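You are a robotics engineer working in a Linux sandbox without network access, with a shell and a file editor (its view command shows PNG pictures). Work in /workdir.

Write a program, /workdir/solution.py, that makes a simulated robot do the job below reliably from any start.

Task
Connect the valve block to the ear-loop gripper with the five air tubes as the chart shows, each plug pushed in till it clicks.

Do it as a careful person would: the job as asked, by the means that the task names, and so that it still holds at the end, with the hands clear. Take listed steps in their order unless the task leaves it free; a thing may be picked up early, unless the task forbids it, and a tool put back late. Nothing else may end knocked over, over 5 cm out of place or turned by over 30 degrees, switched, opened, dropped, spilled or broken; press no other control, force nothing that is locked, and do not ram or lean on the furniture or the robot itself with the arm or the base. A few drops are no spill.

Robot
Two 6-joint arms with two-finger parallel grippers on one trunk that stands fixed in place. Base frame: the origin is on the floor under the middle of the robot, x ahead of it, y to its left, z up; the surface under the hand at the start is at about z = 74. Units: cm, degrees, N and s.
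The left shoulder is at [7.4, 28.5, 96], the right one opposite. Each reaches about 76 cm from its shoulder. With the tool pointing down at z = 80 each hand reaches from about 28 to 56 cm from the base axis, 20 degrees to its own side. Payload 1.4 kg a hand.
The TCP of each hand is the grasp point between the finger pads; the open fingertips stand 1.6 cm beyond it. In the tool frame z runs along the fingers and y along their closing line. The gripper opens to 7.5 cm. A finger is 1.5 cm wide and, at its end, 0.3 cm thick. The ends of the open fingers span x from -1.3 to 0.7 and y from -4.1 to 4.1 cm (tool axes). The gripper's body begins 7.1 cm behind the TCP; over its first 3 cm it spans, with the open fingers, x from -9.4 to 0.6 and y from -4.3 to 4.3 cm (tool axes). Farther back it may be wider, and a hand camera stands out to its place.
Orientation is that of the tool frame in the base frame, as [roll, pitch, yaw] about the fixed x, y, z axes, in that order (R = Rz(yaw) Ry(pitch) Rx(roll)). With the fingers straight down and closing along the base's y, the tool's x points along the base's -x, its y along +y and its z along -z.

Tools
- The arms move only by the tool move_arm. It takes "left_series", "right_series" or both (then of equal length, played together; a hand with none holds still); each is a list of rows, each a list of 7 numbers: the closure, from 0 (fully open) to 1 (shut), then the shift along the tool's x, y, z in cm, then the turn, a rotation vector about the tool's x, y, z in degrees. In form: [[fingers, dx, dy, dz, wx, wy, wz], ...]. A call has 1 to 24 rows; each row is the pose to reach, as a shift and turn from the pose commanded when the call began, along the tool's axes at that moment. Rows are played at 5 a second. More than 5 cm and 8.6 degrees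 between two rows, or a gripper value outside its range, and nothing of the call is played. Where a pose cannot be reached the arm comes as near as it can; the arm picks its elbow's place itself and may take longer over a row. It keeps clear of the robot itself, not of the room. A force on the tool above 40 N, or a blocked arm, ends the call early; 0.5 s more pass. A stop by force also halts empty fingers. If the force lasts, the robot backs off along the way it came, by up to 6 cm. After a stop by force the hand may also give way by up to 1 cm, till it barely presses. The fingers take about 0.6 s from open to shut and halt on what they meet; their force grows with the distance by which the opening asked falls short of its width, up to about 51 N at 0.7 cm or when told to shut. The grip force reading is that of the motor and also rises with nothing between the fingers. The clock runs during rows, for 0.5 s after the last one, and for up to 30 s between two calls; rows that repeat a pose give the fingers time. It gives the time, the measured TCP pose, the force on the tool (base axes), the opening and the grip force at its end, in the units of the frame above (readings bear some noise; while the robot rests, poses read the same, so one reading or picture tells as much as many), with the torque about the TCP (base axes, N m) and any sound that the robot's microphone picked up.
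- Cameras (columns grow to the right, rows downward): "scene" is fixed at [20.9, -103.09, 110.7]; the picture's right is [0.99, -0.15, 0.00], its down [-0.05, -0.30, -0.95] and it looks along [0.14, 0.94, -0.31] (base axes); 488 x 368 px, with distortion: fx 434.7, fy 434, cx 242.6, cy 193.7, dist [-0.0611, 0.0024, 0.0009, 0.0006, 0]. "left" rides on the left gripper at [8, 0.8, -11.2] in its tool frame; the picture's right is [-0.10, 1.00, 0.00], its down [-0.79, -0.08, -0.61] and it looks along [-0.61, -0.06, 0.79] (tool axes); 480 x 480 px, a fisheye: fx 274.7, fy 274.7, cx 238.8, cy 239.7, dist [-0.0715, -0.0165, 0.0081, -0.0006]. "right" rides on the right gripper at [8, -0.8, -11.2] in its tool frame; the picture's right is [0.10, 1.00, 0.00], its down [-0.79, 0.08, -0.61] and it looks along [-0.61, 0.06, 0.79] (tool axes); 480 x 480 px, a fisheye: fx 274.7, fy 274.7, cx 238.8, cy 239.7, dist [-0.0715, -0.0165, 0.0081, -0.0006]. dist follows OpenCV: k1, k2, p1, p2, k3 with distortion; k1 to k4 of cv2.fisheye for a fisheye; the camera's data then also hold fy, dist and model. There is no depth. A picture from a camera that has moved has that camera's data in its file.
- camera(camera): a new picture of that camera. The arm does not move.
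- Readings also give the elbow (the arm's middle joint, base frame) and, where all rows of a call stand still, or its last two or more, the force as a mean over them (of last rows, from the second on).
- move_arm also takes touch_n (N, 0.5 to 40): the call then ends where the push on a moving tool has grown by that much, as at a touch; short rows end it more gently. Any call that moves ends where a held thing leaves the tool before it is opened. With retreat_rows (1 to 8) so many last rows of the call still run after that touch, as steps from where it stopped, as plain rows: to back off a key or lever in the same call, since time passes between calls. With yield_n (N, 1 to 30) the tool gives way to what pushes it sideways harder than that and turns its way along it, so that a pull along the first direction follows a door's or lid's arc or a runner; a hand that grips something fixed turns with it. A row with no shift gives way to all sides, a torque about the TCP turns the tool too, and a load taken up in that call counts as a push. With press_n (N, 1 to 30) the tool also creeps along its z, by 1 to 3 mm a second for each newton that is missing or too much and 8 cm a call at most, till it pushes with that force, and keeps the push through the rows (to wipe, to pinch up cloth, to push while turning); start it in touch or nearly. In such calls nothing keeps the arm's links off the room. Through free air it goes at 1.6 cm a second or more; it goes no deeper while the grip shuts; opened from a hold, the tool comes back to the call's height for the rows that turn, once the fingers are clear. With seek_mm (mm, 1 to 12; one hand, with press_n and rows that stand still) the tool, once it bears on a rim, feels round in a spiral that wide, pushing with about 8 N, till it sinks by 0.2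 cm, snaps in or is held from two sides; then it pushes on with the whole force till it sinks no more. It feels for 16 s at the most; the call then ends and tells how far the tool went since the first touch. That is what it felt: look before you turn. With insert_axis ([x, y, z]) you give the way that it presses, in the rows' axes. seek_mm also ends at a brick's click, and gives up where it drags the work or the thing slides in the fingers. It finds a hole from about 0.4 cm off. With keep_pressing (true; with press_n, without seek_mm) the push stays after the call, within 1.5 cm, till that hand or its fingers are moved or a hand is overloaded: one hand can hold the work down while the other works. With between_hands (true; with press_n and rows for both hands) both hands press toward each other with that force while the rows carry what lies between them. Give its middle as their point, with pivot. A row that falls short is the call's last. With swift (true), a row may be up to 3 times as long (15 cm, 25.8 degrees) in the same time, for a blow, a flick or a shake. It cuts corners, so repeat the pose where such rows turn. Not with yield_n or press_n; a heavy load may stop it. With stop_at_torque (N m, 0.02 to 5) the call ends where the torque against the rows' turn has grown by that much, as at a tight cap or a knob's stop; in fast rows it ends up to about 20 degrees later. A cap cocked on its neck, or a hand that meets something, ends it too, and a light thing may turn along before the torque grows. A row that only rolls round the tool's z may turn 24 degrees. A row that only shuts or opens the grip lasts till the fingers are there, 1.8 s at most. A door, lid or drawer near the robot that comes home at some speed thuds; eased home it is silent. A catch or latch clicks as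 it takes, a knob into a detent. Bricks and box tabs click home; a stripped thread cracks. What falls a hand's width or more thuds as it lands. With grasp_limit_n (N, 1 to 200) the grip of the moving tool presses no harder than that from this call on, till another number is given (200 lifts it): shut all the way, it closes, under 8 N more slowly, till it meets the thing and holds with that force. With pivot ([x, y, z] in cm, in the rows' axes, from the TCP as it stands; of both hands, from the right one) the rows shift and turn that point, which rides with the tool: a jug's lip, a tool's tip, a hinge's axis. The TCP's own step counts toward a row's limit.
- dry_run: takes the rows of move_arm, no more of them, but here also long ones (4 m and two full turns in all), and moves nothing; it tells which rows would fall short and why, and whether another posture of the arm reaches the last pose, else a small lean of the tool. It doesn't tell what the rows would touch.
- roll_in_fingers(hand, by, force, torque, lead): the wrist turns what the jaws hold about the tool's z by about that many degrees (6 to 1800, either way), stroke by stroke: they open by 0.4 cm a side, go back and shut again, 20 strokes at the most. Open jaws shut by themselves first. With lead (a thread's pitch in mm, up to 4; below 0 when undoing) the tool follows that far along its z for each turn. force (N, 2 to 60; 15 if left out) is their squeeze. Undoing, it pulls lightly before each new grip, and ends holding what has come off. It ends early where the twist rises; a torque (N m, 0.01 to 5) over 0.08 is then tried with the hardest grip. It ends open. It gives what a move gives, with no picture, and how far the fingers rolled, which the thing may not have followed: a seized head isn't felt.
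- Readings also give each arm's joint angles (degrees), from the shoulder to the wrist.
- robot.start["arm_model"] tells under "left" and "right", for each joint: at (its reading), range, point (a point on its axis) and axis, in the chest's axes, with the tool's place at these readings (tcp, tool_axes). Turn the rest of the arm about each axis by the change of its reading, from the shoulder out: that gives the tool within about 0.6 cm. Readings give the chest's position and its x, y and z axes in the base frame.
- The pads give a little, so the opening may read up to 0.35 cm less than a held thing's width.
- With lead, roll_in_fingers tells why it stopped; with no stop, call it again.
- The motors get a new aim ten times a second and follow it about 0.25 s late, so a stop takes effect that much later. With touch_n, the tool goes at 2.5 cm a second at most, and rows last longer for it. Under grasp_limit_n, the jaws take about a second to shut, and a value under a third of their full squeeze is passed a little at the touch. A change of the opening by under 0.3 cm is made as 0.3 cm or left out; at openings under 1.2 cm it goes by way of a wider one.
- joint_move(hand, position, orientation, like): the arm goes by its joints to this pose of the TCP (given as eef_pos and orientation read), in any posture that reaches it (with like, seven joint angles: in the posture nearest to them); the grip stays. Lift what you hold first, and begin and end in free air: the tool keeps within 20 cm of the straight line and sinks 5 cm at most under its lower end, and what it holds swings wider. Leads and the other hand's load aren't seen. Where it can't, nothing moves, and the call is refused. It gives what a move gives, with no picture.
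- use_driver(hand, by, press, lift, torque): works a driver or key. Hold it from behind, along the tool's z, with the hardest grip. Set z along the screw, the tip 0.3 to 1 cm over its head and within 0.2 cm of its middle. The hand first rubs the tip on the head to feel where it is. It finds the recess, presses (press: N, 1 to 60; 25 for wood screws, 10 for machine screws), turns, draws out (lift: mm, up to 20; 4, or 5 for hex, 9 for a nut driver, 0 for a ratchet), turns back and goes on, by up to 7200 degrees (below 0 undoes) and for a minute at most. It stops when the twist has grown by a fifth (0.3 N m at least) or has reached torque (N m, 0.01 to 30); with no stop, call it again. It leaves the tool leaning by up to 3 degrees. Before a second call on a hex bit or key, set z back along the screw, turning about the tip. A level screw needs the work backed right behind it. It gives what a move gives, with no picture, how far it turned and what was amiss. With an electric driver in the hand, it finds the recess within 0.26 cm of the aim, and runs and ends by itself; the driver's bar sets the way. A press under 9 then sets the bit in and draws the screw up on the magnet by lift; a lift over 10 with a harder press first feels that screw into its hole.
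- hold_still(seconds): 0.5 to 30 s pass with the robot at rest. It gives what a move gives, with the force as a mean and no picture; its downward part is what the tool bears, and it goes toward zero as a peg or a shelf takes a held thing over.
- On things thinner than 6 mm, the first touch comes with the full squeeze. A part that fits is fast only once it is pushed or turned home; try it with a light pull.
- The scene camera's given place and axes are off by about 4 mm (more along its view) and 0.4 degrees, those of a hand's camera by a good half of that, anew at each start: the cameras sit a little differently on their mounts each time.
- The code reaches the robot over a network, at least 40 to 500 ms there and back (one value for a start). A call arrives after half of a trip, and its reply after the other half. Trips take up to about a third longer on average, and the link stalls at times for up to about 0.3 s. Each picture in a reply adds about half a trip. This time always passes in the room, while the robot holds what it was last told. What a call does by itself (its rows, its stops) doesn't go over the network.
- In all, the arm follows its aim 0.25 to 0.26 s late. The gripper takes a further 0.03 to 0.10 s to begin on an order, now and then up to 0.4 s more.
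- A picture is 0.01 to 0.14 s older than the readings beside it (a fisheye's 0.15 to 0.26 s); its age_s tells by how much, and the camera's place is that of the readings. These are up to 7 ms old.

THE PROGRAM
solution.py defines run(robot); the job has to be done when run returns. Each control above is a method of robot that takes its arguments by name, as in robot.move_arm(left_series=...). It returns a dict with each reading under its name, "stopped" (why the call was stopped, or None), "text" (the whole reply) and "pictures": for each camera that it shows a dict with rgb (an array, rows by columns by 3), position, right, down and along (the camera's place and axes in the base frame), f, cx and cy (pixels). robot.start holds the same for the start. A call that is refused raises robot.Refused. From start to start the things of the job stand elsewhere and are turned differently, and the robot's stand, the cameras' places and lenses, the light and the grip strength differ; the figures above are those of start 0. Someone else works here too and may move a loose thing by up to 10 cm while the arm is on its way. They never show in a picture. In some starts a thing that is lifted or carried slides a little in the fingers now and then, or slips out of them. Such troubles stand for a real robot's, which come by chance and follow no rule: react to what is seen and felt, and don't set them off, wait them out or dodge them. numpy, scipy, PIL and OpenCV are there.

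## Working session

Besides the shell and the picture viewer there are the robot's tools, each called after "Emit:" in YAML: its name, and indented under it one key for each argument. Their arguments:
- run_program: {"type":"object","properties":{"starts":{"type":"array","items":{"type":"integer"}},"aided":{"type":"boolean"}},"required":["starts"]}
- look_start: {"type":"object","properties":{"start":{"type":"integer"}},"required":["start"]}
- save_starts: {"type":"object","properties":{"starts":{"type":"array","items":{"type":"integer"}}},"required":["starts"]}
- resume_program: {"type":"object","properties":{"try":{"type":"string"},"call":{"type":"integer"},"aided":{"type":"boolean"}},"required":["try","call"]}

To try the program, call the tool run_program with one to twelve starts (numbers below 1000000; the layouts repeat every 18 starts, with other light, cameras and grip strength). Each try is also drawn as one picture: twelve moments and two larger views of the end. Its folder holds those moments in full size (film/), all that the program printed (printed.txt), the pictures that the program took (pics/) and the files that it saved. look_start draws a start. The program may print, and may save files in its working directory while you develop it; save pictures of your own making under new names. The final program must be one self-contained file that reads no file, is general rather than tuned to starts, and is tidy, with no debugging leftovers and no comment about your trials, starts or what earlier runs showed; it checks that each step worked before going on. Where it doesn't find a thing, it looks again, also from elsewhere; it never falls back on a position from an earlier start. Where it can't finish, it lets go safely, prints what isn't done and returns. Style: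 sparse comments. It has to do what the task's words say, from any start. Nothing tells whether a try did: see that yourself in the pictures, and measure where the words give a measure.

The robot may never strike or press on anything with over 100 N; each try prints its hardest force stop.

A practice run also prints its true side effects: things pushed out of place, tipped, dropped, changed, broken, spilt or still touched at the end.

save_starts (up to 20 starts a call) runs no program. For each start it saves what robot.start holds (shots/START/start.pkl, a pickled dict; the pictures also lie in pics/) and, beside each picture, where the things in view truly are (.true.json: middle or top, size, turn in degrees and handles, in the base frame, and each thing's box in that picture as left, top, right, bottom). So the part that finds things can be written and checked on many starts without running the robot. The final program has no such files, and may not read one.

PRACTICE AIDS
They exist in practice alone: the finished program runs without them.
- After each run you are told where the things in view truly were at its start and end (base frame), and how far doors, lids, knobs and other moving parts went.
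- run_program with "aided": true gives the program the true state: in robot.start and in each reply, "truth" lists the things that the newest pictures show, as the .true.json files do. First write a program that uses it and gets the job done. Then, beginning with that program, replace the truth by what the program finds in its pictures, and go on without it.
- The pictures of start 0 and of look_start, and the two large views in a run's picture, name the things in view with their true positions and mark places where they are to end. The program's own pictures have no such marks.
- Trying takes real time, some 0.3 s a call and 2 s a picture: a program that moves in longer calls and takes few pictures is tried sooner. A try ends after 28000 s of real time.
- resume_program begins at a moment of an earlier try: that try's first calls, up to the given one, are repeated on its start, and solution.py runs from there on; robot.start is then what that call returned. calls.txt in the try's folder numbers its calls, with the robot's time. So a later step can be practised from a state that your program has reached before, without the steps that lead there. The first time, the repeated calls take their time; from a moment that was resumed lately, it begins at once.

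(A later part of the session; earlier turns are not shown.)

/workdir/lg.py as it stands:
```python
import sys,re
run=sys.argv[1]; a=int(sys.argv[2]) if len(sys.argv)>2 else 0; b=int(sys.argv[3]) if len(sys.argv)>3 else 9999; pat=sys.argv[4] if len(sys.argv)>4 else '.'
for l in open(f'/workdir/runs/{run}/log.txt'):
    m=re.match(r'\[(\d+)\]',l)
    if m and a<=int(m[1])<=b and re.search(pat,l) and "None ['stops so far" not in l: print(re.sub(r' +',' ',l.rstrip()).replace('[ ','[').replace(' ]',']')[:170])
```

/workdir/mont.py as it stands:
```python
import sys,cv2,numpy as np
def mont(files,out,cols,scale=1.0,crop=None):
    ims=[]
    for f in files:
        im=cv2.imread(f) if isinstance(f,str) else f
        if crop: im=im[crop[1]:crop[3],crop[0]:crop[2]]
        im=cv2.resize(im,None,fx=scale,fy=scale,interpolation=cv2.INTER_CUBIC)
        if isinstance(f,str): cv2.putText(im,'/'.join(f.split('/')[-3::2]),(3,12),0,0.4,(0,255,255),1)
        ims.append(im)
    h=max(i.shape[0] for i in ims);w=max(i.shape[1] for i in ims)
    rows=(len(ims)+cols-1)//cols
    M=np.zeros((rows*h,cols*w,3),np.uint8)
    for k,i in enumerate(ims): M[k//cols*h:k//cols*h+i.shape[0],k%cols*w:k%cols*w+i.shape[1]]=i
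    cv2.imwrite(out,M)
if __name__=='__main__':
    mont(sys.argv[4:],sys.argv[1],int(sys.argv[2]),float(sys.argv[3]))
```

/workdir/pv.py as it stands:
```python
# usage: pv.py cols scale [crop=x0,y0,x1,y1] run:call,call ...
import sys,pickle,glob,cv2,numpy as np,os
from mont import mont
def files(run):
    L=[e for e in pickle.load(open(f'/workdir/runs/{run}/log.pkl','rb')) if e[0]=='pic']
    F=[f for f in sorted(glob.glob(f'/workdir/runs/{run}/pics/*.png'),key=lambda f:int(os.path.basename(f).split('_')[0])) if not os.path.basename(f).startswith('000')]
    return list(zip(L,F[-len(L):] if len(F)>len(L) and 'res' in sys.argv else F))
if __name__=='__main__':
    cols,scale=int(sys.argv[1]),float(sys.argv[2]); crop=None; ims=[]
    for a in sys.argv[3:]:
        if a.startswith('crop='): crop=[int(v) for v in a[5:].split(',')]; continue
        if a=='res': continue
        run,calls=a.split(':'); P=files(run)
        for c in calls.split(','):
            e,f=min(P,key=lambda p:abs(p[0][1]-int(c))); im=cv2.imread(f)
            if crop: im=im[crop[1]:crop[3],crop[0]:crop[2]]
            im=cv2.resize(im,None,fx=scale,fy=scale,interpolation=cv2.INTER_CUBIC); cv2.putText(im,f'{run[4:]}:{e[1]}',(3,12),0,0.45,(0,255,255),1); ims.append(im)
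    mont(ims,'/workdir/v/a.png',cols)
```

Emit:
run_program:
  starts: [203,212,213,214,215,216,217,218,219,221,239,257]
  aided: true

```text
start 203: the program ran to its end; ended at 534 s after 388 calls; force stops 0; side effects: none; picture: runs/030_start203/film.png
truly, at the start (base frame, cm): blue air tube middle [30.0, 7.5, 74.3]; blue plug middle [32.6, 36.2, 74.7], turned -5.0 degrees; blue plug middle [27.4, -21.2, 74.7], turned -5.0 degrees; red air tube middle [36.7, -6.9, 74.3]; red plug middle [37.0, 21.9, 74.7], turned -1.0 degrees; red plug middle [36.4, -35.7, 74.7], turned -1.0 degrees; yellow air tube middle [25.5, -7.1, 74.3]; yellow plug middle [25.4, 21.6, 74.7], turned 0.0 degrees; yellow plug middle [25.6, -36.0, 74.7], turned 0.0 degrees; green air tube middle [43.1, -3.1, 74.3]; green plug middle [45.6, 25.6, 74.7], turned -4.0 degrees; green plug middle [40.8, -31.6, 74.7], turned 1.0 degrees; black air tube middle [42.4, 4.1, 74.4]; black plug middle [41.8, 32.9, 74.7], turned 0.0 degrees; black plug middle [43.3, -24.5, 74.7], turned 9.0 degrees
truly, at the end (base frame, cm): blue air tube middle [44.2, 3.9, 80.7]; blue plug middle [49.5, 18.9, 78.7], turned 30.0 degrees; blue plug middle [49.5, -12.3, 78.7], turned 152.0 degrees; red air tube middle [45.7, 0.3, 79.5]; red plug middle [49.5, 14.7, 78.7], turned 33.0 degrees; red plug middle [49.5, -8.1, 78.7], turned 153.0 degrees; yellow air tube middle [46.2, -4.6, 81.8]; yellow plug middle [49.5, 10.5, 78.7], turned 31.0 degrees; yellow plug middle [49.5, -20.7, 78.7], turned 122.0 degrees; green air tube middle [47.3, -9.3, 82.3]; green plug middle [49.5, 6.3, 78.7], turned 30.0 degrees; green plug middle [49.5, -24.9, 78.7], turned 120.0 degrees; black air tube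 middle [48.5, -8.0, 79.6]; black plug middle [49.5, 2.1, 78.7], turned 30.0 degrees; black plug middle [49.5, -16.5, 78.8], turned -90.0 degrees
[34] Trying again: the fingers do not get round the black plug
[388] SUM seated 10 t=533.4 real=954

start 212: the program ran to its end; ended at 540 s after 366 calls; force stops 1, the hardest at 40 N; side effects: none; picture: runs/030_start212/film.png
truly, at the start (base frame, cm): blue air tube middle [40.6, 8.7, 74.3]; blue plug middle [40.0, 36.4, 74.7], turned 12.0 degrees; blue plug middle [34.1, -18.3, 74.7], turned -3.0 degrees; red air tube middle [34.3, -4.6, 74.5]; red plug middle [37.4, 22.9, 74.7], turned -18.0 degrees; red plug middle [37.3, -32.6, 74.7], turned 0.0 degrees; yellow air tube middle [23.3, -2.4, 74.3]; yellow plug middle [24.3, 26.4, 74.7], turned -2.0 degrees; yellow plug middle [22.4, -31.2, 74.7], turned -2.0 degrees; green air tube middle [37.1, 5.0, 74.3]; green plug middle [32.4, 33.2, 74.7], turned 6.0 degrees; green plug middle [41.8, -23.2, 74.7], turned 9.0 degrees; black air tube middle [31.9, -3.4, 74.3]; black plug middle [31.3, 25.4, 74.7], turned 1.0 degrees; black plug middle [32.5, -32.2, 74.7], turned 1.0 degrees; tube chart middle [71.9, 6.5, 87.3], turned -80.0 degrees
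truly, at the end (base frame, cm): blue air tube middle [46.3, 2.3, 80.3]; blue plug middle [49.5, 18.9, 78.7], turned 29.0 degrees; blue plug middle [49.5, -12.3, 78.7], turned 150.0 degrees; red air tube middle [50.4, -0.1, 79.6]; red plug middle [49.5, 14.7, 78.7], turned 0.0 degrees; red plug middle [49.5, -8.1, 78.7], turned 152.0 degrees; yellow air tube middle [45.2, -4.8, 80.2]; yellow plug middle [49.5, 10.5, 78.7], turned 29.0 degrees; yellow plug middle [49.5, -20.7, 78.7], turned 162.0 degrees; green air tube middle [46.1, -6.7, 81.6]; green plug middle [49.5, 6.3, 78.7], turned -1.0 degrees; green plug middle [49.6, -24.9, 78.7], turned -1.0 degrees; black air tube middle [47.4, -9.8, 81.0]; black plug middle [49.5, 2.1, 78.7], turned 29.0 degrees; black plug middle [49.5, -16.5, 78.7], turned 179.0 degrees; tube chart middle [71.9, 6.5, 87.3], turned -80.0 degrees
[366] SUM seated 10 t=539.0 real=1090

start 213: the program ran to its end; ended at 556 s after 350 calls; force stops 0; side effects: none; picture: runs/030_start213/film.png
truly, at the start (base frame, cm): blue air tube middle [34.4, -20.6, 74.3]; blue plug middle [32.7, 8.1, 74.7], turned 3.0 degrees; blue plug middle [36.1, -49.4, 74.7], turned 3.0 degrees; red air tube middle [45.9, -6.9, 74.5]; red plug middle [47.8, 21.6, 74.7], turned 2.0 degrees; red plug middle [40.3, -35.0, 74.7], turned 167.0 degrees; yellow air tube middle [29.4, -13.5, 74.3]; yellow plug middle [29.8, 15.3, 74.7], turned -1.0 degrees; yellow plug middle [29.1, -42.3, 74.7], turned -1.0 degrees; green air tube middle [49.0, -13.2, 74.4]; green plug middle [43.9, 14.5, 74.7], turned 22.0 degrees; green plug middle [50.0, -41.8, 74.7], turned 6.0 degrees; black air tube middle [43.4, -19.4, 74.3]; black plug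 middle [37.8, 8.5, 74.7], turned 10.0 degrees; black plug middle [48.0, -47.5, 74.7], turned 2.0 degrees
truly, at the end (base frame, cm): blue air tube middle [49.2, -7.5, 79.6]; blue plug middle [54.5, 8.9, 78.7], turned 29.0 degrees; blue plug middle [54.5, -22.3, 78.7], turned 121.0 degrees; red air tube middle [48.9, -6.9, 80.1]; red plug middle [54.5, 4.7, 78.7], turned 47.0 degrees; red plug middle [54.5, -18.1, 78.7], turned 120.0 degrees; yellow air tube middle [49.6, -14.5, 80.2]; yellow plug middle [54.5, 0.5, 78.7], turned 26.0 degrees; yellow plug middle [54.5, -30.7, 78.7], turned 121.0 degrees; green air tube middle [50.5, -17.4, 80.4]; green plug middle [54.5, -3.7, 78.7], turned 29.0 degrees; green plug middle [54.5, -34.9, 78.7], turned 30.0 degrees; black air tube middle [49.2, -13.7, 81.3]; black plug middle [54.5, -7.9, 78.7], turned 29.0 degrees; black plug middle [54.5, -26.5, 78.7], turned -1.0 degrees
[350] SUM seated 10 t=555.1 real=1097

start 214: the program ran to its end; ended at 561 s after 382 calls; force stops 0; side effects: none; picture: runs/030_start214/film.png
truly, at the start (base frame, cm): blue air tube middle [23.6, -10.7, 74.4]; blue plug middle [24.3, 17.7, 74.7], turned 6.0 degrees; blue plug middle [20.7, -38.7, 74.7], turned 9.0 degrees; red air tube middle [31.5, -20.0, 74.3]; red plug middle [31.5, 8.9, 74.7], turned 0.0 degrees; red plug middle [31.5, -48.7, 74.7], turned 0.0 degrees; yellow air tube middle [24.0, -28.1, 74.3]; yellow plug middle [19.3, 0.1, 74.7], turned 3.0 degrees; yellow plug middle [29.3, -56.2, 74.7], turned 2.0 degrees; green air tube middle [38.2, -12.2, 74.3]; green plug middle [38.3, 16.6, 74.7], turned 0.0 degrees; green plug middle [38.2, -41.0, 74.7], turned 0.0 degrees; black air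 tube middle [26.5, -21.4, 74.4]; black plug middle [26.9, 7.3, 74.7], turned -1.0 degrees; black plug middle [25.3, -49.9, 74.7], turned 8.0 degrees; tube chart middle [65.6, -16.3, 87.3], turned -88.0 degrees
truly, at the end (base frame, cm): blue air tube middle [40.2, -11.9, 79.9]; blue plug middle [44.5, 3.9, 78.7], turned -3.0 degrees; blue plug middle [44.5, -27.3, 78.7], turned -153.0 degrees; red air tube middle [42.6, -16.1, 79.7]; red plug middle [44.5, -0.3, 78.7], turned 29.0 degrees; red plug middle [44.5, -23.1, 78.8], turned 148.0 degrees; yellow air tube middle [39.7, -20.0, 80.5]; yellow plug middle [44.5, -4.5, 78.7], turned 31.0 degrees; yellow plug middle [44.5, -35.7, 78.7], turned -150.0 degrees; green air tube middle [40.5, -23.9, 80.9]; green plug middle [44.5, -8.7, 78.7], turned 29.0 degrees; green plug middle [44.5, -39.9, 78.7], turned -149.0 degrees; black air tube middle [42.3, -24.4, 81.4]; black plug middle [44.5, -12.9, 78.7], turned 25.0 degrees; black plug middle [44.5, -31.5, 78.7], turned -119.0 degrees; tube chart middle [65.6, -16.3, 87.3], turned -88.0 degrees
[382] SUM seated 10 t=560.0 real=1090

start 215: the program ran to its end; ended at 706 s after 367 calls; force stops 0; side effects: none; picture: runs/030_start215/film.png
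truly, at the start (base frame, cm): blue air tube middle [33.0, -9.5, 74.3]; blue plug middle [35.5, 19.2, 74.7], turned -5.0 degrees; blue plug middle [30.2, -38.2, 74.7], turned -5.0 degrees; red air tube middle [38.9, 7.9, 74.3]; red plug middle [39.0, 36.7, 74.7], turned 0.0 degrees; red plug middle [37.8, -20.8, 74.7], turned -6.0 degrees; yellow air tube middle [32.6, -12.7, 74.4]; yellow plug middle [29.8, 14.9, 74.7], turned -14.0 degrees; yellow plug middle [36.1, -40.6, 74.7], turned 0.0 degrees; green air tube middle [47.6, -8.1, 74.3]; green plug middle [47.4, 20.7, 74.7], turned 0.0 degrees; green plug middle [47.8, -36.9, 74.7], turned 0.0 degrees; black air tube middle [40.2, 0.9, 74.3]; black plug middle [40.8, 29.7, 74.7], turned -1.0 degrees; black plug middle [39.6, -27.9, 74.7], turned -3.0 degrees
truly, at the end (base frame, cm): blue air tube middle [48.8, 3.6, 81.5]; blue plug middle [54.5, 18.9, 78.7], turned 29.0 degrees; blue plug middle [54.5, -12.3, 78.8], turned 132.0 degrees; red air tube middle [48.9, 3.8, 81.0]; red plug middle [54.5, 14.7, 78.7], turned 28.0 degrees; red plug middle [54.5, -8.1, 78.7], turned 150.0 degrees; yellow air tube middle [50.1, -4.8, 80.1]; yellow plug middle [54.5, 10.5, 78.7], turned 30.0 degrees; yellow plug middle [54.5, -20.7, 78.7], turned 151.0 degrees; green air tube middle [51.7, -9.0, 81.1]; green plug middle [54.5, 6.3, 78.7], turned 30.0 degrees; green plug middle [54.5, -24.9, 78.7], turned 151.0 degrees; black air tube middle [53.2, -9.5, 82.2]; black plug middle [54.5, 2.1, 78.7], turned 30.0 degrees; black plug middle [54.5, -16.5, 78.7], turned -149.0 degrees
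[307] Trying again: the green plug sits badly in the fingers
[367] SUM seated 10 t=704.1 real=1153

start 216: the program ran to its end; ended at 739 s after 449 calls; force stops 0; side effects: none; picture: runs/030_start216/film.png
truly, at the start (base frame, cm): blue air tube middle [29.8, -10.8, 74.3]; blue plug middle [31.1, 17.9, 74.7], turned -3.0 degrees; blue plug middle [28.6, -39.6, 74.7], turned -4.0 degrees; red air tube middle [37.6, -7.2, 74.3]; red plug middle [40.7, 21.5, 74.7], turned -6.0 degrees; red plug middle [34.6, -35.8, 74.7], turned -6.0 degrees; yellow air tube middle [26.9, -24.8, 74.3]; yellow plug middle [24.7, 3.9, 74.7], turned 5.0 degrees; yellow plug middle [29.2, -53.5, 74.7], turned 4.0 degrees; green air tube middle [40.6, -19.3, 74.3]; green plug middle [42.0, 9.4, 74.7], turned -9.0 degrees; green plug middle [41.0, -48.1, 74.7], turned 1.0 degrees; black air tube middle [39.1, -25.7, 74.3]; black plug middle [39.6, 3.1, 74.7], turned -4.0 degrees; black plug middle [39.3, -54.5, 74.7], turned 0.0 degrees
truly, at the end (base frame, cm): blue air tube middle [45.1, -11.8, 80.3]; blue plug middle [49.5, 3.9, 78.7], turned 27.0 degrees; blue plug middle [49.5, -27.3, 78.7], turned 150.0 degrees; red air tube middle [48.7, -16.0, 80.8]; red plug middle [49.5, -0.3, 78.7], turned 29.0 degrees; red plug middle [49.5, -23.1, 78.7], turned 150.0 degrees; yellow air tube middle [47.3, -20.6, 80.7]; yellow plug middle [49.5, -4.5, 78.7], turned 29.0 degrees; yellow plug middle [49.5, -35.7, 78.7], turned -178.0 degrees; green air tube middle [48.1, -22.7, 80.6]; green plug middle [49.5, -8.7, 78.7], turned 28.0 degrees; green plug middle [49.5, -39.9, 78.7], turned -151.0 degrees; black air tube middle [45.9, -18.1, 79.5];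 black plug middle [49.5, -12.9, 78.7], turned 28.0 degrees; black plug middle [49.5, -31.5, 78.7], turned -121.0 degrees
[28] Trying again: the fingers missed the red tube
[449] SUM seated 10 t=738.3 real=1392

start 217: the program ran to its end; ended at 494 s after 357 calls; force stops 0; side effects: none; picture: runs/030_start217/film.png
truly, at the start (base frame, cm): blue air tube middle [24.0, -15.1, 74.3]; blue plug middle [23.8, 13.7, 74.7], turned 0.0 degrees; blue plug middle [24.2, -43.9, 74.7], turned 0.0 degrees; red air tube middle [31.8, -13.1, 74.4]; red plug middle [32.1, 15.6, 74.7], turned 0.0 degrees; red plug middle [28.6, -41.6, 74.7], turned -18.0 degrees; yellow air tube middle [26.8, -4.8, 74.3]; yellow plug middle [24.1, 23.9, 74.7], turned 5.0 degrees; yellow plug middle [29.5, -33.5, 74.7], turned 6.0 degrees; green air tube middle [36.8, -5.7, 74.3]; green plug middle [39.4, 23.0, 74.7], turned -5.0 degrees; green plug middle [34.2, -34.4, 74.7], turned -5.0 degrees; black air tube middle [30.2, -20.3, 74.3]; black plug middle [28.9, 8.3, 74.7], turned 5.0 degrees; black plug middle [33.2, -48.8, 74.7], turned 4.0 degrees; tube chart middle [67.8, -6.3, 87.3], turned -94.0 degrees
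truly, at the end (base frame, cm): blue air tube middle [39.5, -6.2, 80.4]; blue plug middle [44.5, 8.9, 78.7], turned 30.0 degrees; blue plug middle [44.5, -22.3, 78.7], turned 155.0 degrees; red air tube middle [42.2, -10.4, 80.2]; red plug middle [44.5, 4.7, 78.7], turned 28.0 degrees; red plug middle [44.5, -18.1, 78.7], turned 157.0 degrees; yellow air tube middle [40.8, -15.5, 80.0]; yellow plug middle [44.5, 0.5, 78.8], turned 30.0 degrees; yellow plug middle [44.5, -30.7, 78.7], turned 179.0 degrees; green air tube middle [43.3, -16.0, 82.3]; green plug middle [44.5, -3.7, 78.7], turned 28.0 degrees; green plug middle [44.5, -34.9, 78.7], turned -146.0 degrees; black air tube middle [40.4, -20.5, 79.8]; black plug middle [44.5, -7.9, 78.7], turned 30.0 degrees; black plug middle [44.5, -26.5, 78.7], turned -178.0 degrees
[357] SUM seated 10 t=493.2 real=1053

start 218: the program ran to its end; ended at 476 s after 353 calls; force stops 1, the hardest at 40 N; side effects: none; picture: runs/030_start218/film.png
truly, at the start (base frame, cm): blue air tube middle [34.8, -15.1, 74.3]; blue plug middle [33.5, 13.7, 74.7], turned 3.0 degrees; blue plug middle [36.1, -43.9, 74.7], turned 3.0 degrees; red air tube middle [42.9, 1.6, 74.3]; red plug middle [43.4, 30.4, 74.7], turned -2.0 degrees; red plug middle [42.1, -27.1, 74.7], turned -8.0 degrees; yellow air tube middle [31.5, -5.1, 74.3]; yellow plug middle [32.1, 23.7, 74.7], turned -1.0 degrees; yellow plug middle [30.9, -33.9, 74.7], turned -1.0 degrees; green air tube middle [45.8, -7.7, 74.3]; green plug middle [45.9, 21.1, 74.7], turned 0.0 degrees; green plug middle [45.7, -36.5, 74.7], turned 0.0 degrees; black air tube middle [40.3, -11.4, 74.3]; black plug middle [39.9, 17.4, 74.7], turned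 1.0 degrees; black plug middle [41.0, -40.2, 74.7], turned 2.0 degrees
truly, at the end (base frame, cm): blue air tube middle [49.8, -2.2, 79.5]; blue plug middle [54.5, 13.9, 78.7], turned 29.0 degrees; blue plug middle [54.5, -17.3, 78.7], turned -180.0 degrees; red air tube middle [50.6, -4.3, 80.0]; red plug middle [54.5, 9.7, 78.7], turned 26.0 degrees; red plug middle [54.5, -13.1, 78.7], turned 179.0 degrees; yellow air tube middle [50.1, -9.7, 80.8]; yellow plug middle [54.5, 5.5, 78.7], turned 25.0 degrees; yellow plug middle [54.5, -25.7, 78.7], turned 147.0 degrees; green air tube middle [54.9, -14.4, 84.1]; green plug middle [54.5, 1.3, 78.7], turned 30.0 degrees; green plug middle [54.5, -29.9, 78.7], turned -179.0 degrees; black air tube middle [63.5, -14.6, 85.1]; black plug middle [54.5, -2.9, 78.7], turned 28.0 degrees; black plug middle [54.5, -21.5, 78.7], turned -180.0 degrees
[208] Trying again: a move was stopped: stopped in row 2 (right hand): the force on the tool passed its limit at 40 N (the readings are from after the stop); the commanded pose is now the measured one
[353] SUM seated 10 t=475.5 real=1022

start 219: the program ran to its end; ended at 570 s after 331 calls; force stops 0; side effects: none; picture: runs/030_start219/film.png
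truly, at the start (base frame, cm): blue air tube middle [34.3, -1.8, 74.3]; blue plug middle [34.1, 27.0, 74.7], turned 0.0 degrees; blue plug middle [34.6, -30.6, 74.7], turned 0.0 degrees; red air tube middle [41.8, -9.9, 74.3]; red plug middle [41.1, 18.9, 74.7], turned 4.0 degrees; red plug middle [41.5, -38.7, 74.7], turned -1.0 degrees; yellow air tube middle [29.3, -0.7, 74.3]; yellow plug middle [29.3, 28.1, 74.7], turned 0.0 degrees; yellow plug middle [29.2, -29.5, 74.7], turned 0.0 degrees; green air tube middle [43.5, -2.6, 74.3]; green plug middle [42.2, 26.2, 74.7], turned -2.0 degrees; green plug middle [44.4, -31.4, 74.7], turned 0.0 degrees; black air tube middle [41.0, 3.8, 74.3]; black plug middle [43.4, 32.5, 74.7], turned -3.0 degrees; black plug middle [38.6, -24.9, 74.7], turned -5.0 degrees
truly, at the end (base frame, cm): blue air tube middle [51.5, -1.4, 80.5]; blue plug middle [54.5, 13.9, 78.7], turned 29.0 degrees; blue plug middle [54.5, -17.3, 78.7], turned 151.0 degrees; red air tube middle [53.2, -5.5, 81.1]; red plug middle [54.5, 9.7, 78.7], turned 25.0 degrees; red plug middle [54.5, -13.1, 78.7], turned 151.0 degrees; yellow air tube middle [57.8, -13.8, 82.1]; yellow plug middle [54.5, 5.5, 78.7], turned 29.0 degrees; yellow plug middle [54.5, -25.7, 78.7], turned 138.0 degrees; green air tube middle [55.3, -15.4, 83.5]; green plug middle [54.5, 1.3, 78.7], turned 30.0 degrees; green plug middle [54.5, -29.9, 78.7], turned -180.0 degrees; black air tube middle [50.6, -11.8, 80.2]; black plug middle [54.5, -2.9, 78.7], turned 29.0 degrees; black plug middle [54.5, -21.5, 78.7], turned -90.0 degrees
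[331] SUM seated 10 t=568.9 real=1097

start 221: the program ran to its end; ended at 677 s after 439 calls; force stops 1, the hardest at 40 N; side effects: none; picture: runs/030_start221/film.png
truly, at the start (base frame, cm): blue air tube middle [30.0, 7.5, 74.3]; blue plug middle [32.6, 36.2, 74.7], turned -5.0 degrees; blue plug middle [27.4, -21.2, 74.7], turned -5.0 degrees; red air tube middle [36.7, -6.9, 74.3]; red plug middle [37.0, 21.9, 74.7], turned -1.0 degrees; red plug middle [36.4, -35.7, 74.7], turned -1.0 degrees; yellow air tube middle [25.5, -7.1, 74.3]; yellow plug middle [25.4, 21.6, 74.7], turned 0.0 degrees; yellow plug middle [25.6, -36.0, 74.7], turned 0.0 degrees; green air tube middle [43.1, -3.1, 74.3]; green plug middle [45.6, 25.6, 74.7], turned -5.0 degrees; green plug middle [40.8, -31.7, 74.7], turned 0.0 degrees; black air tube middle [42.5, 4.1, 74.4]; black plug middle [41.7, 32.9, 74.7], turned 0.0 degrees; black plug middle [43.3, -24.5, 74.7], turned 8.0 degrees
truly, at the end (base frame, cm): blue air tube middle [49.4, 1.6, 82.3]; blue plug middle [49.5, 18.9, 78.7], turned 28.0 degrees; blue plug middle [49.5, -12.3, 78.7], turned 151.0 degrees; red air tube middle [46.8, -0.6, 80.3]; red plug middle [49.5, 14.7, 78.7], turned 28.0 degrees; red plug middle [49.5, -8.1, 78.7], turned 151.0 degrees; yellow air tube middle [50.2, -8.1, 87.1]; yellow plug middle [49.5, 10.5, 78.7], turned 30.0 degrees; yellow plug middle [49.5, -20.7, 78.7], turned -117.0 degrees; green air tube middle [46.9, -7.2, 81.2]; green plug middle [49.5, 6.3, 78.7], turned 30.0 degrees; green plug middle [49.5, -24.9, 78.7], turned 180.0 degrees; black air tube middle [50.7, -1.5, 81.1]; black plug middle [49.5, 2.1, 78.7], turned 30.0 degrees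; black plug middle [49.5, -16.5, 78.7], turned 0.0 degrees
[28] Trying again: the grip on the black plug reads 0.0 cm
[439] SUM seated 10 t=676.5 real=1359

start 239: the program ran to its end; ended at 694 s after 490 calls; force stops 0; side effects: none; picture: runs/030_start239/film.png
truly, at the start (base frame, cm): blue air tube middle [30.0, 7.5, 74.3]; blue plug middle [32.6, 36.2, 74.7], turned -5.0 degrees; blue plug middle [27.4, -21.2, 74.7], turned -5.0 degrees; red air tube middle [36.7, -6.9, 74.3]; red plug middle [37.0, 21.9, 74.7], turned -1.0 degrees; red plug middle [36.4, -35.7, 74.7], turned -1.0 degrees; yellow air tube middle [25.5, -7.1, 74.3]; yellow plug middle [25.4, 21.6, 74.7], turned 0.0 degrees; yellow plug middle [25.6, -36.0, 74.7], turned 0.0 degrees; green air tube middle [43.1, -3.1, 74.3]; green plug middle [45.6, 25.6, 74.7], turned -5.0 degrees; green plug middle [40.8, -31.7, 74.7], turned 0.0 degrees; black air tube middle [42.5, 4.1, 74.4]; black plug middle [41.7, 32.9, 74.7], turned 0.0 degrees; black plug middle [43.3, -24.5, 74.7], turned 8.0 degrees
truly, at the end (base frame, cm): blue air tube middle [46.1, 2.6, 80.3]; blue plug middle [49.5, 18.9, 78.7], turned 29.0 degrees; blue plug middle [49.5, -12.3, 78.7], turned 160.0 degrees; red air tube middle [44.5, 2.9, 79.4]; red plug middle [49.5, 14.7, 78.7], turned 31.0 degrees; red plug middle [49.5, -8.1, 78.7], turned 156.0 degrees; yellow air tube middle [48.4, -6.2, 82.0]; yellow plug middle [49.5, 10.5, 78.7], turned 29.0 degrees; yellow plug middle [49.5, -20.7, 78.7], turned 154.0 degrees; green air tube middle [47.3, -7.4, 80.8]; green plug middle [49.5, 6.3, 78.7], turned 31.0 degrees; green plug middle [49.5, -24.9, 78.7], turned -149.0 degrees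; black air tube middle [48.2, -6.7, 80.5]; black plug middle [49.5, 2.1, 78.7], turned 30.0 degrees; black plug middle [49.5, -16.5, 78.7], turned -29.0 degrees
[34] Trying again: the fingers do not get round the black plug
[285] Trying again: the fingers do not get round the black plug
[307] Trying again: the fingers do not get round the black plug
[312] Trying again: no hand gets at the black plug for the gripper block
[332] Trying again: the fingers do not get round the black plug
[337] Trying again: no hand gets at the black plug for the gripper block
[357] Trying again: the fingers do not get round the black plug
[362] Trying again: no hand gets at the black plug for the gripper block
[490] SUM seated 10 t=693.4 real=1138

start 257: the program ran to its end; ended at 501 s after 381 calls; force stops 0; side effects: none; picture: runs/030_start257/film.png
truly, at the start (base frame, cm): blue air tube middle [30.0, 7.5, 74.3]; blue plug middle [32.6, 36.2, 74.7], turned -5.0 degrees; blue plug middle [27.4, -21.2, 74.7], turned -5.0 degrees; red air tube middle [36.7, -6.9, 74.3]; red plug middle [37.0, 21.9, 74.7], turned -1.0 degrees; red plug middle [36.4, -35.7, 74.7], turned -1.0 degrees; yellow air tube middle [25.5, -7.1, 74.3]; yellow plug middle [25.4, 21.6, 74.7], turned 0.0 degrees; yellow plug middle [25.6, -36.0, 74.7], turned 0.0 degrees; green air tube middle [43.1, -3.1, 74.3]; green plug middle [45.6, 25.6, 74.7], turned -5.0 degrees; green plug middle [40.8, -31.7, 74.7], turned 0.0 degrees; black air tube middle [42.5, 4.1, 74.4]; black plug middle [41.7, 32.9, 74.7], turned 0.0 degrees; black plug middle [43.3, -24.5, 74.7], turned 8.0 degrees
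truly, at the end (base frame, cm): blue air tube middle [43.8, 4.0, 81.6]; blue plug middle [49.5, 18.9, 78.7], turned 29.0 degrees; blue plug middle [49.5, -12.3, 78.7], turned 139.0 degrees; red air tube middle [45.4, 1.2, 79.6]; red plug middle [49.5, 14.7, 78.7], turned 29.0 degrees; red plug middle [49.5, -8.1, 78.7], turned 146.0 degrees; yellow air tube middle [44.9, -4.3, 80.5]; yellow plug middle [49.5, 10.5, 78.7], turned 30.0 degrees; yellow plug middle [49.5, -20.7, 78.7], turned 151.0 degrees; green air tube middle [47.1, -7.5, 81.9]; green plug middle [49.5, 6.3, 78.7], turned 31.0 degrees; green plug middle [49.5, -24.9, 78.7], turned -179.0 degrees; black air tube middle [49.9, -6.3, 80.0]; black plug middle [49.5, 2.1, 78.7], turned 30.0 degrees; black plug middle [49.5, -16.5, 78.8], turned -60.0 degrees
[34] Trying again: the fingers do not get round the black plug
[381] SUM seated 10 t=501.1 real=989
```

```bash
cd /workdir; python3 lg.py 030_start239 262 440 '==|choose|glide|Trying|rake|drag|lay|width|pinch|survey' | cut -c1-150 | head -90; echo; python3 lg.py 030_start218 190 215 . | cut -c1-170; for r in 212 221; do grep -B3 "passed its limit" runs/030_start$r/log.txt | cut -c1-150; done
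```

```text
[264] raked [-4.43 -0.01 0.33] true [40.0, -24.3, 74.7] -10.0 90
[268] survey bla(40 -23 262) gre(38 -25 252) yel(28 -30 232)
[268] == black right at [39.58 -23.44] 262.0 t=385.5 real=656
[268] choose right (0.0, 18.0, 0.0, 2.7) 1.04 (0.0, None) [5.1, 5.1, 5.1, 7.1, 7.1, 7.1, 5.1, 5.1, 5.1]
[270] choose right (0.0, 0.0, 0.0, 2.7) 1.06 (2.1125, ('green', array([38.94, -22.53, 74.35]))) [5.2, 5.2, 5.2, 7.2, 7.2, 7.2, 5.2, 5.2, 5.2]
[272] glide 1.5 [0.21 0.18] 0.61 err [0.12 0.3] gap -0.11 true [39.8, -24.3, 74.7] -10.0 90
[274] glide -0.35 [-0.04 0.02] 0.63 err [0.09 -0.09] gap 1.41 true [39.8, -24.3, 74.7] -10.0 90
[276] glide -0.35 [-0.06 0.02] 0.6 err [0.01 0.1] gap 1.39 true [39.8, -24.3, 74.7] -10.0 90
[278] glide -0.35 [0.08 0.02] 0.63 err [0.08 0.03] gap 1.39 true [39.8, -24.3, 74.7] -10.0 90
[280] glide -0.35 [0.03 -0.01] 0.63 err [0.14 -0.02] gap 1.39 true [39.8, -24.3, 74.7] -10.0 90
[282] glide -0.35 [-0.09 -0.03] 0.67 err [-0.03 -0.13] gap 1.39 true [39.8, -24.3, 74.7] -10.0 90
[284] glide -0.35 [0. 0.] 0.61 err [-0.04 0.15] gap 1.38 true [39.8, -24.3, 74.7] -10.0 90
[285] Trying again: the fingers do not get round the black plug
[290] survey bla(40 -23 262) gre(38 -25 250) yel(28 -30 232)
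[290] == black right at [39.75 -23.45] 262.0 t=415.5 real=691
[290] choose right (0.0, 18.0, 0.0, 2.7) -0.96 (0.0, None) [5.1, 5.1, 5.1, 7.1, 7.1, 7.1, 5.1, 5.1, 5.1]
[292] choose right (0.0, 0.0, 0.0, 2.7) -0.94 (2.105, ('green', array([38.9 , -22.6 , 74.35]))) [5.2, 5.2, 5.2, 7.2, 7.2, 7.2, 5.2, 5.2, 5.2]
[294] glide 1.5 [0.16 0.27] 0.61 err [0.04 0.34] gap -0.1 true [39.8, -24.3, 74.7] -10.0 90
[296] glide -0.35 [-0.14 -0.08] 0.61 err [0.01 0.04] gap 1.37 true [39.8, -24.3, 74.7] -10.0 90
[298] glide -0.35 [0.2 0.15] 0.67 err [0.38 0.02] gap 1.37 true [39.8, -24.3, 74.7] -11.0 90
[300] glide -0.35 [0.08 -0.02] 0.69 err [0.22 -0.] gap 1.37 true [39.8, -24.3, 74.7] -11.0 90
[302] glide -0.35 [-0.03 -0.01] 0.61 err [0.21 0.] gap 1.37 true [39.8, -24.3, 74.7] -11.0 90
[304] glide -0.35 [-0.11 -0.02] 0.59 err [0.08 0.01] gap 1.36 true [39.8, -24.3, 74.7] -11.0 90
[306] glide -0.35 [0.07 0.06] 0.67 err [0.34 0.03] gap 1.39 true [39.8, -24.3, 74.7] -11.0 90
[307] Trying again: the fingers do not get round the black plug
[312] survey bla(40 -23 262) gre(38 -25 250) yel(29 -30 234)
[312] == black right at [39.81 -23.48] 262.0 t=445.9 real=726
[312] Trying again: no hand gets at the black plug for the gripper block
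[315] survey bla(40 -23 264) gre(38 -25 250) yel(29 -30 234)
[315] == black right at [39.79 -23.49] 264.0 t=448.5 real=730
[315] choose right (-15.0, 0.0, 0.0, 2.8) -0.69 (0.0, None) [7.1, 7.1, 7.1, 7.1, 7.1, 7.1, 5.1, 5.1, 5.1]
[317] choose right (0.0, 0.0, 0.0, 2.7) -0.94 (2.1, ('green', array([39.13, -22.55, 74.35]))) [5.2, 5.2, 5.2, 7.2, 7.2, 7.2, 5.2, 5.2, 5.2]
[319] glide 1.5 [0.22 0.05] 0.6 err [0.01 0.16] gap -0.15 true [39.8, -24.3, 74.7] -11.0 90
[321] glide -0.35 [0.03 0.01] 0.63 err [0.3 -0.05] gap 1.39 true [39.8, -24.3, 74.7] -11.0 90
[323] glide -0.35 [0.11 0.06] 0.66 err [0.23 0.04] gap 1.39 true [39.8, -24.3, 74.7] -11.0 90
[325] glide -0.35 [0.03 -0.03] 0.65 err [0.15 -0.07] gap 1.38 true [39.8, -24.3, 74.7] -11.0 90
[327] glide -0.35 [-0.06 -0.02] 0.6 err [0.01 0.05] gap 1.4 true [39.8, -24.3, 74.7] -11.0 90
[329] glide -0.35 [0.04 0.03] 0.66 err [0.14 0.04] gap 1.38 true [39.8, -24.3, 74.7] -11.0 90
[331] glide -0.35 [0.03 0.] 0.66 err [0.3 0.03] gap 1.39 true [39.8, -24.3, 74.7] -11.0 90
[332] Trying again: the fingers do not get round the black plug
[337] survey bla(40 -23 262) gre(38 -25 250) yel(28 -30 232)
[337] == black right at [39.74 -23.43] 262.0 t=477.9 real=763
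[337] Trying again: no hand gets at the black plug for the gripper block
[340] survey bla(40 -23 264) gre(38 -25 250) yel(29 -30 234)
[340] == black right at [39.79 -23.49] 264.0 t=480.4 real=767
[340] choose right (-15.0, 0.0, 0.0, 2.8) -0.69 (0.0, None) [2.0, 2.0, 2.0, 2.0, 2.0, 2.0, 0.0, 0.0, 0.0]
[342] choose right (-15.0, 0.0, 0.0, 2.8) -0.69 (2.13, ('green', array([39.23, -22.4 , 74.35]))) [7.2, 7.2, 7.2, 7.2, 7.2, 7.2, 5.2, 5.2, 5.2]
[344] glide 1.5 [0.3 0.1] 0.63 err [0.23 0.27] gap -0.25 true [39.8, -24.3, 74.7] -11.0 90
[346] glide -0.35 [0.02 -0.02] 0.59 err [0.13 -0.04] gap 1.34 true [39.8, -24.3, 74.7] -11.0 90
[348] glide -0.35 [0.08 0.] 0.61 err [0.06 -0.01] gap 1.39 true [39.8, -24.3, 74.7] -11.0 90
[350] glide -0.35 [-0.02 0.06] 0.54 err [0.01 -0.08] gap 1.37 true [39.8, -24.3, 74.7] -11.0 90
[352] glide -0.35 [-0.04 -0.06] 0.59 err [0.09 -0.05] gap 1.39 true [39.8, -24.3, 74.7] -11.0 90
[354] glide -0.35 [0.05 0.01] 0.62 err [0.12 0.01] gap 1.38 true [39.8, -24.3, 74.7] -11.0 90
[356] glide -0.35 [-0.04 -0.03] 0.59 err [0. -0.17] gap 1.39 true [39.8, -24.3, 74.7] -11.0 90
[357] Trying again: the fingers do not get round the black plug
[362] survey bla(40 -23 262) gre(38 -25 252) yel(28 -30 234)
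[362] == black right at [39.65 -23.45] 262.0 t=509.5 real=802
[362] Trying again: no hand gets at the black plug for the gripper block
[365] survey bla(40 -24 262) gre(38 -25 252) yel(29 -30 234)
[365] == yellow right at [28.69 -30.22] 234.0 t=512.2 real=807
[365] choose right (0.0, 35.0, 0.0, 3.7) 0.0 (0.0, None) [0.0, 0.0, 0.0, 0.0, 0.0, 0.0, 0.0, 0.0, 0.0]
[367] choose right (0.0, 35.0, 0.0, 3.7) 0.0 (0.0, None) [0.0, 0.0, 0.0, 0.0, 0.0, 0.0, 0.0, 0.0, 0.0]
[369] glide 1.5 [-0.12 -0.04] 0.9 err [-0.27 0.13] gap -0.08 true [28.1, -30.7, 74.8] 143.0 90
[371] glide -0.35 [0.03 0.01] 0.91 err [0.03 -0.16] gap 0.62 true [28.1, -30.7, 74.8] 143.0 90
[372] width 1.44 [0.06 -0.2 -0.02] (0, 35.0, 0) 3.7
[391] survey bla(40 -24 258) gre(38 -25 248)
[391] == green right at [38.08 -25.03] 248.0 t=550.3 real=880
[391] choose right (180.0, 18.0, 0.0, 2.7) 1.38 (0.0, None) [2.0, 2.0, 2.0, 2.0, 2.0, 2.0, 2.0, 2.0, 2.0]
[393] choose right (180.0, 18.0, 0.0, 2.7) 1.38 (0.0, None) [2.0, 2.0, 2.0, 2.0, 2.0, 2.0, 2.0, 2.0, 2.0]
[395] glide 1.5 [0.11 0.13] 0.86 err [0.64 -0.05] gap -0.17 true [38.0, -25.8, 74.8] 157.0 90
[397] glide -0.3 [-0.04 0.25] 0.86 err [-0.1 0.39] gap 0.35 true [37.7, -25.7, 74.7] 156.0 90
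[398] width 1.4 [0.47 -0.04 0.04] (180, 18, 0) 2.7
[399] lay [33. -26.04 75.83] True
[408] survey bla(41 -24 272) gre(33 -26 268)
[408] == green right at [33.07 -26.47] 268.0 t=575.8 real=916
[408] choose right (0.0, 35.0, 0.0, 3.7) 0.0 (0.0, None) [0.0, 0.0, 0.0, 0.0, 0.0, 0.0, 0.0, 0.0, 0.0]
[410] choose right (0.0, 35.0, 0.0, 3.7) 0.0 (0.0, None) [0.0, 0.0, 0.0, 0.0, 0.0, 0.0, 0.0, 0.0, 0.0]
[412] glide 1.5 [0.03 0.] 0.88 err [0.2 -0.23] gap 0.01 true [33.1, -27.2, 74.7] -4.0 90
[414] glide -0.3 [-0.03 -0.01] 0.89 err [-0.08 -0.02] gap -0.06 true [33.1, -27.2, 74.7] -4.0 90
[416] glide -0.55 [0.03 0.03] 0.89 err [0.01 0.02] gap 0.18 true [33.1, -27.2, 74.7] -4.0 90
[417] width 1.44 [-0.11 -0.03 -0.37] (0, 35.0, 0) 3.7

[191] tip [-0.06 0.06 0.67] held [-0.08 -0.03] 0.82 w 1.4 m 16 true [54.6, -17.2, 80.9] 158.0 0
[192] aim 0.05 0.1
[193] tip [-0.02 -0. -0.55] held [-0.15 -0.03] 0.89 w 1.4 m 17 true [54.6, -17.3, 79.6] 160.0 2
[193] misfit -0.13 expected 0.11 usual -0.08
[193] seat 35.0
[194] push 15 of 20 [-0.41 0.02 0.09]
[195] push 20 of 20 [-0.82 0.01 -0.59]
[197] tip [0.16 -0.02 -0.75] held [-0.23 0.] 0.8 w 1.26 m 15 true [54.7, -17.3, 79.5] -178.0 9
[197] seat 42.0
[198] push 15 of 20 [-1.03 -0.01 -0.07]
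[199] push 20 of 20 [-1.36 -0.06 -0.7]
[201] tip [-0.2 -0.02 -0.75] held [-0.17 -0.01] 0.83 w 1.26 m 17 true [54.7, -17.3, 79.4] -179.0 9
[201] seat 28.0
[202] push 15 of 22 [-0.58 0.06 -0.16]
[203] push 20 of 22 [-1.02 -0.07 -1.04]
[204] !! stopped in row 3 (right hand): the arm was blocked; the commanded pose is now the measured one ['stopped in row 3 (right hand): the arm was blocked; the commande
[206] tip [0.12 -0.03 -1.07] held [-0.23 0.] 0.68 w 1.26 m 7 true [54.4, -17.3, 79.2] 180.0 4
[206] regrip 60 1.0710991214471959
[208] !! stopped in row 2 (right hand): the force on the tool passed its limit at 40 N (the readings are from after the stop); the commanded pose is now the measured one 
[208] Trying again: a move was stopped: stopped in row 2 (right hand): the force on the tool passed its limit at 40 N (the readings are from after the stop); the commande
[209] pull 0 [-0.47 -0.25 2.49]
[215] survey bla(40 -45 254) gre(45 -40 278) yel(31 -36 238)
[281]    tip [0.08 0.06 1.69] held [ 0.28 -0.04] 0.78 w 1.26 m 17 true [49.6, -16.4, 79.2] 179.0 2
[281]    seat 60
[282]    push 15 of 28 [-0.55 -0.01 -0.07]
[283]    !! stopped in row 4 (right hand): the force on the tool passed its limit at 40 N (the readings are from after the stop); the commanded pose i
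[19]    choose left (-9.0, 35.0, 0.0, 3.7) 0.23 (0.0, None) [0.0, 0.0, 0.0, 0.0, 0.0, 0.0, 0.0, 0.4, 0.0]
[21]    glide 1.5 [-0.17  0.05] 0.87 err [-0.27 -0.35] gap -0.25 true [41.7, 32.9, 74.7] 0.0 90
[23]    glide -0.5 [0. 0.] 0.88 err [0.07 0.43] gap 0.92 true [41.7, 32.9, 74.7] 0.0 90
[24]    !! stopped in row 8 (left hand): the force on the tool passed its limit at 40 N (the readings are from after the stop); the commanded pose is 
```

```bash
cd /workdir; python3 pv.py 4 0.8 030_start239:268,273,277,281,289,293,299,309,318,324,366,372
```

```text
(no output)
```

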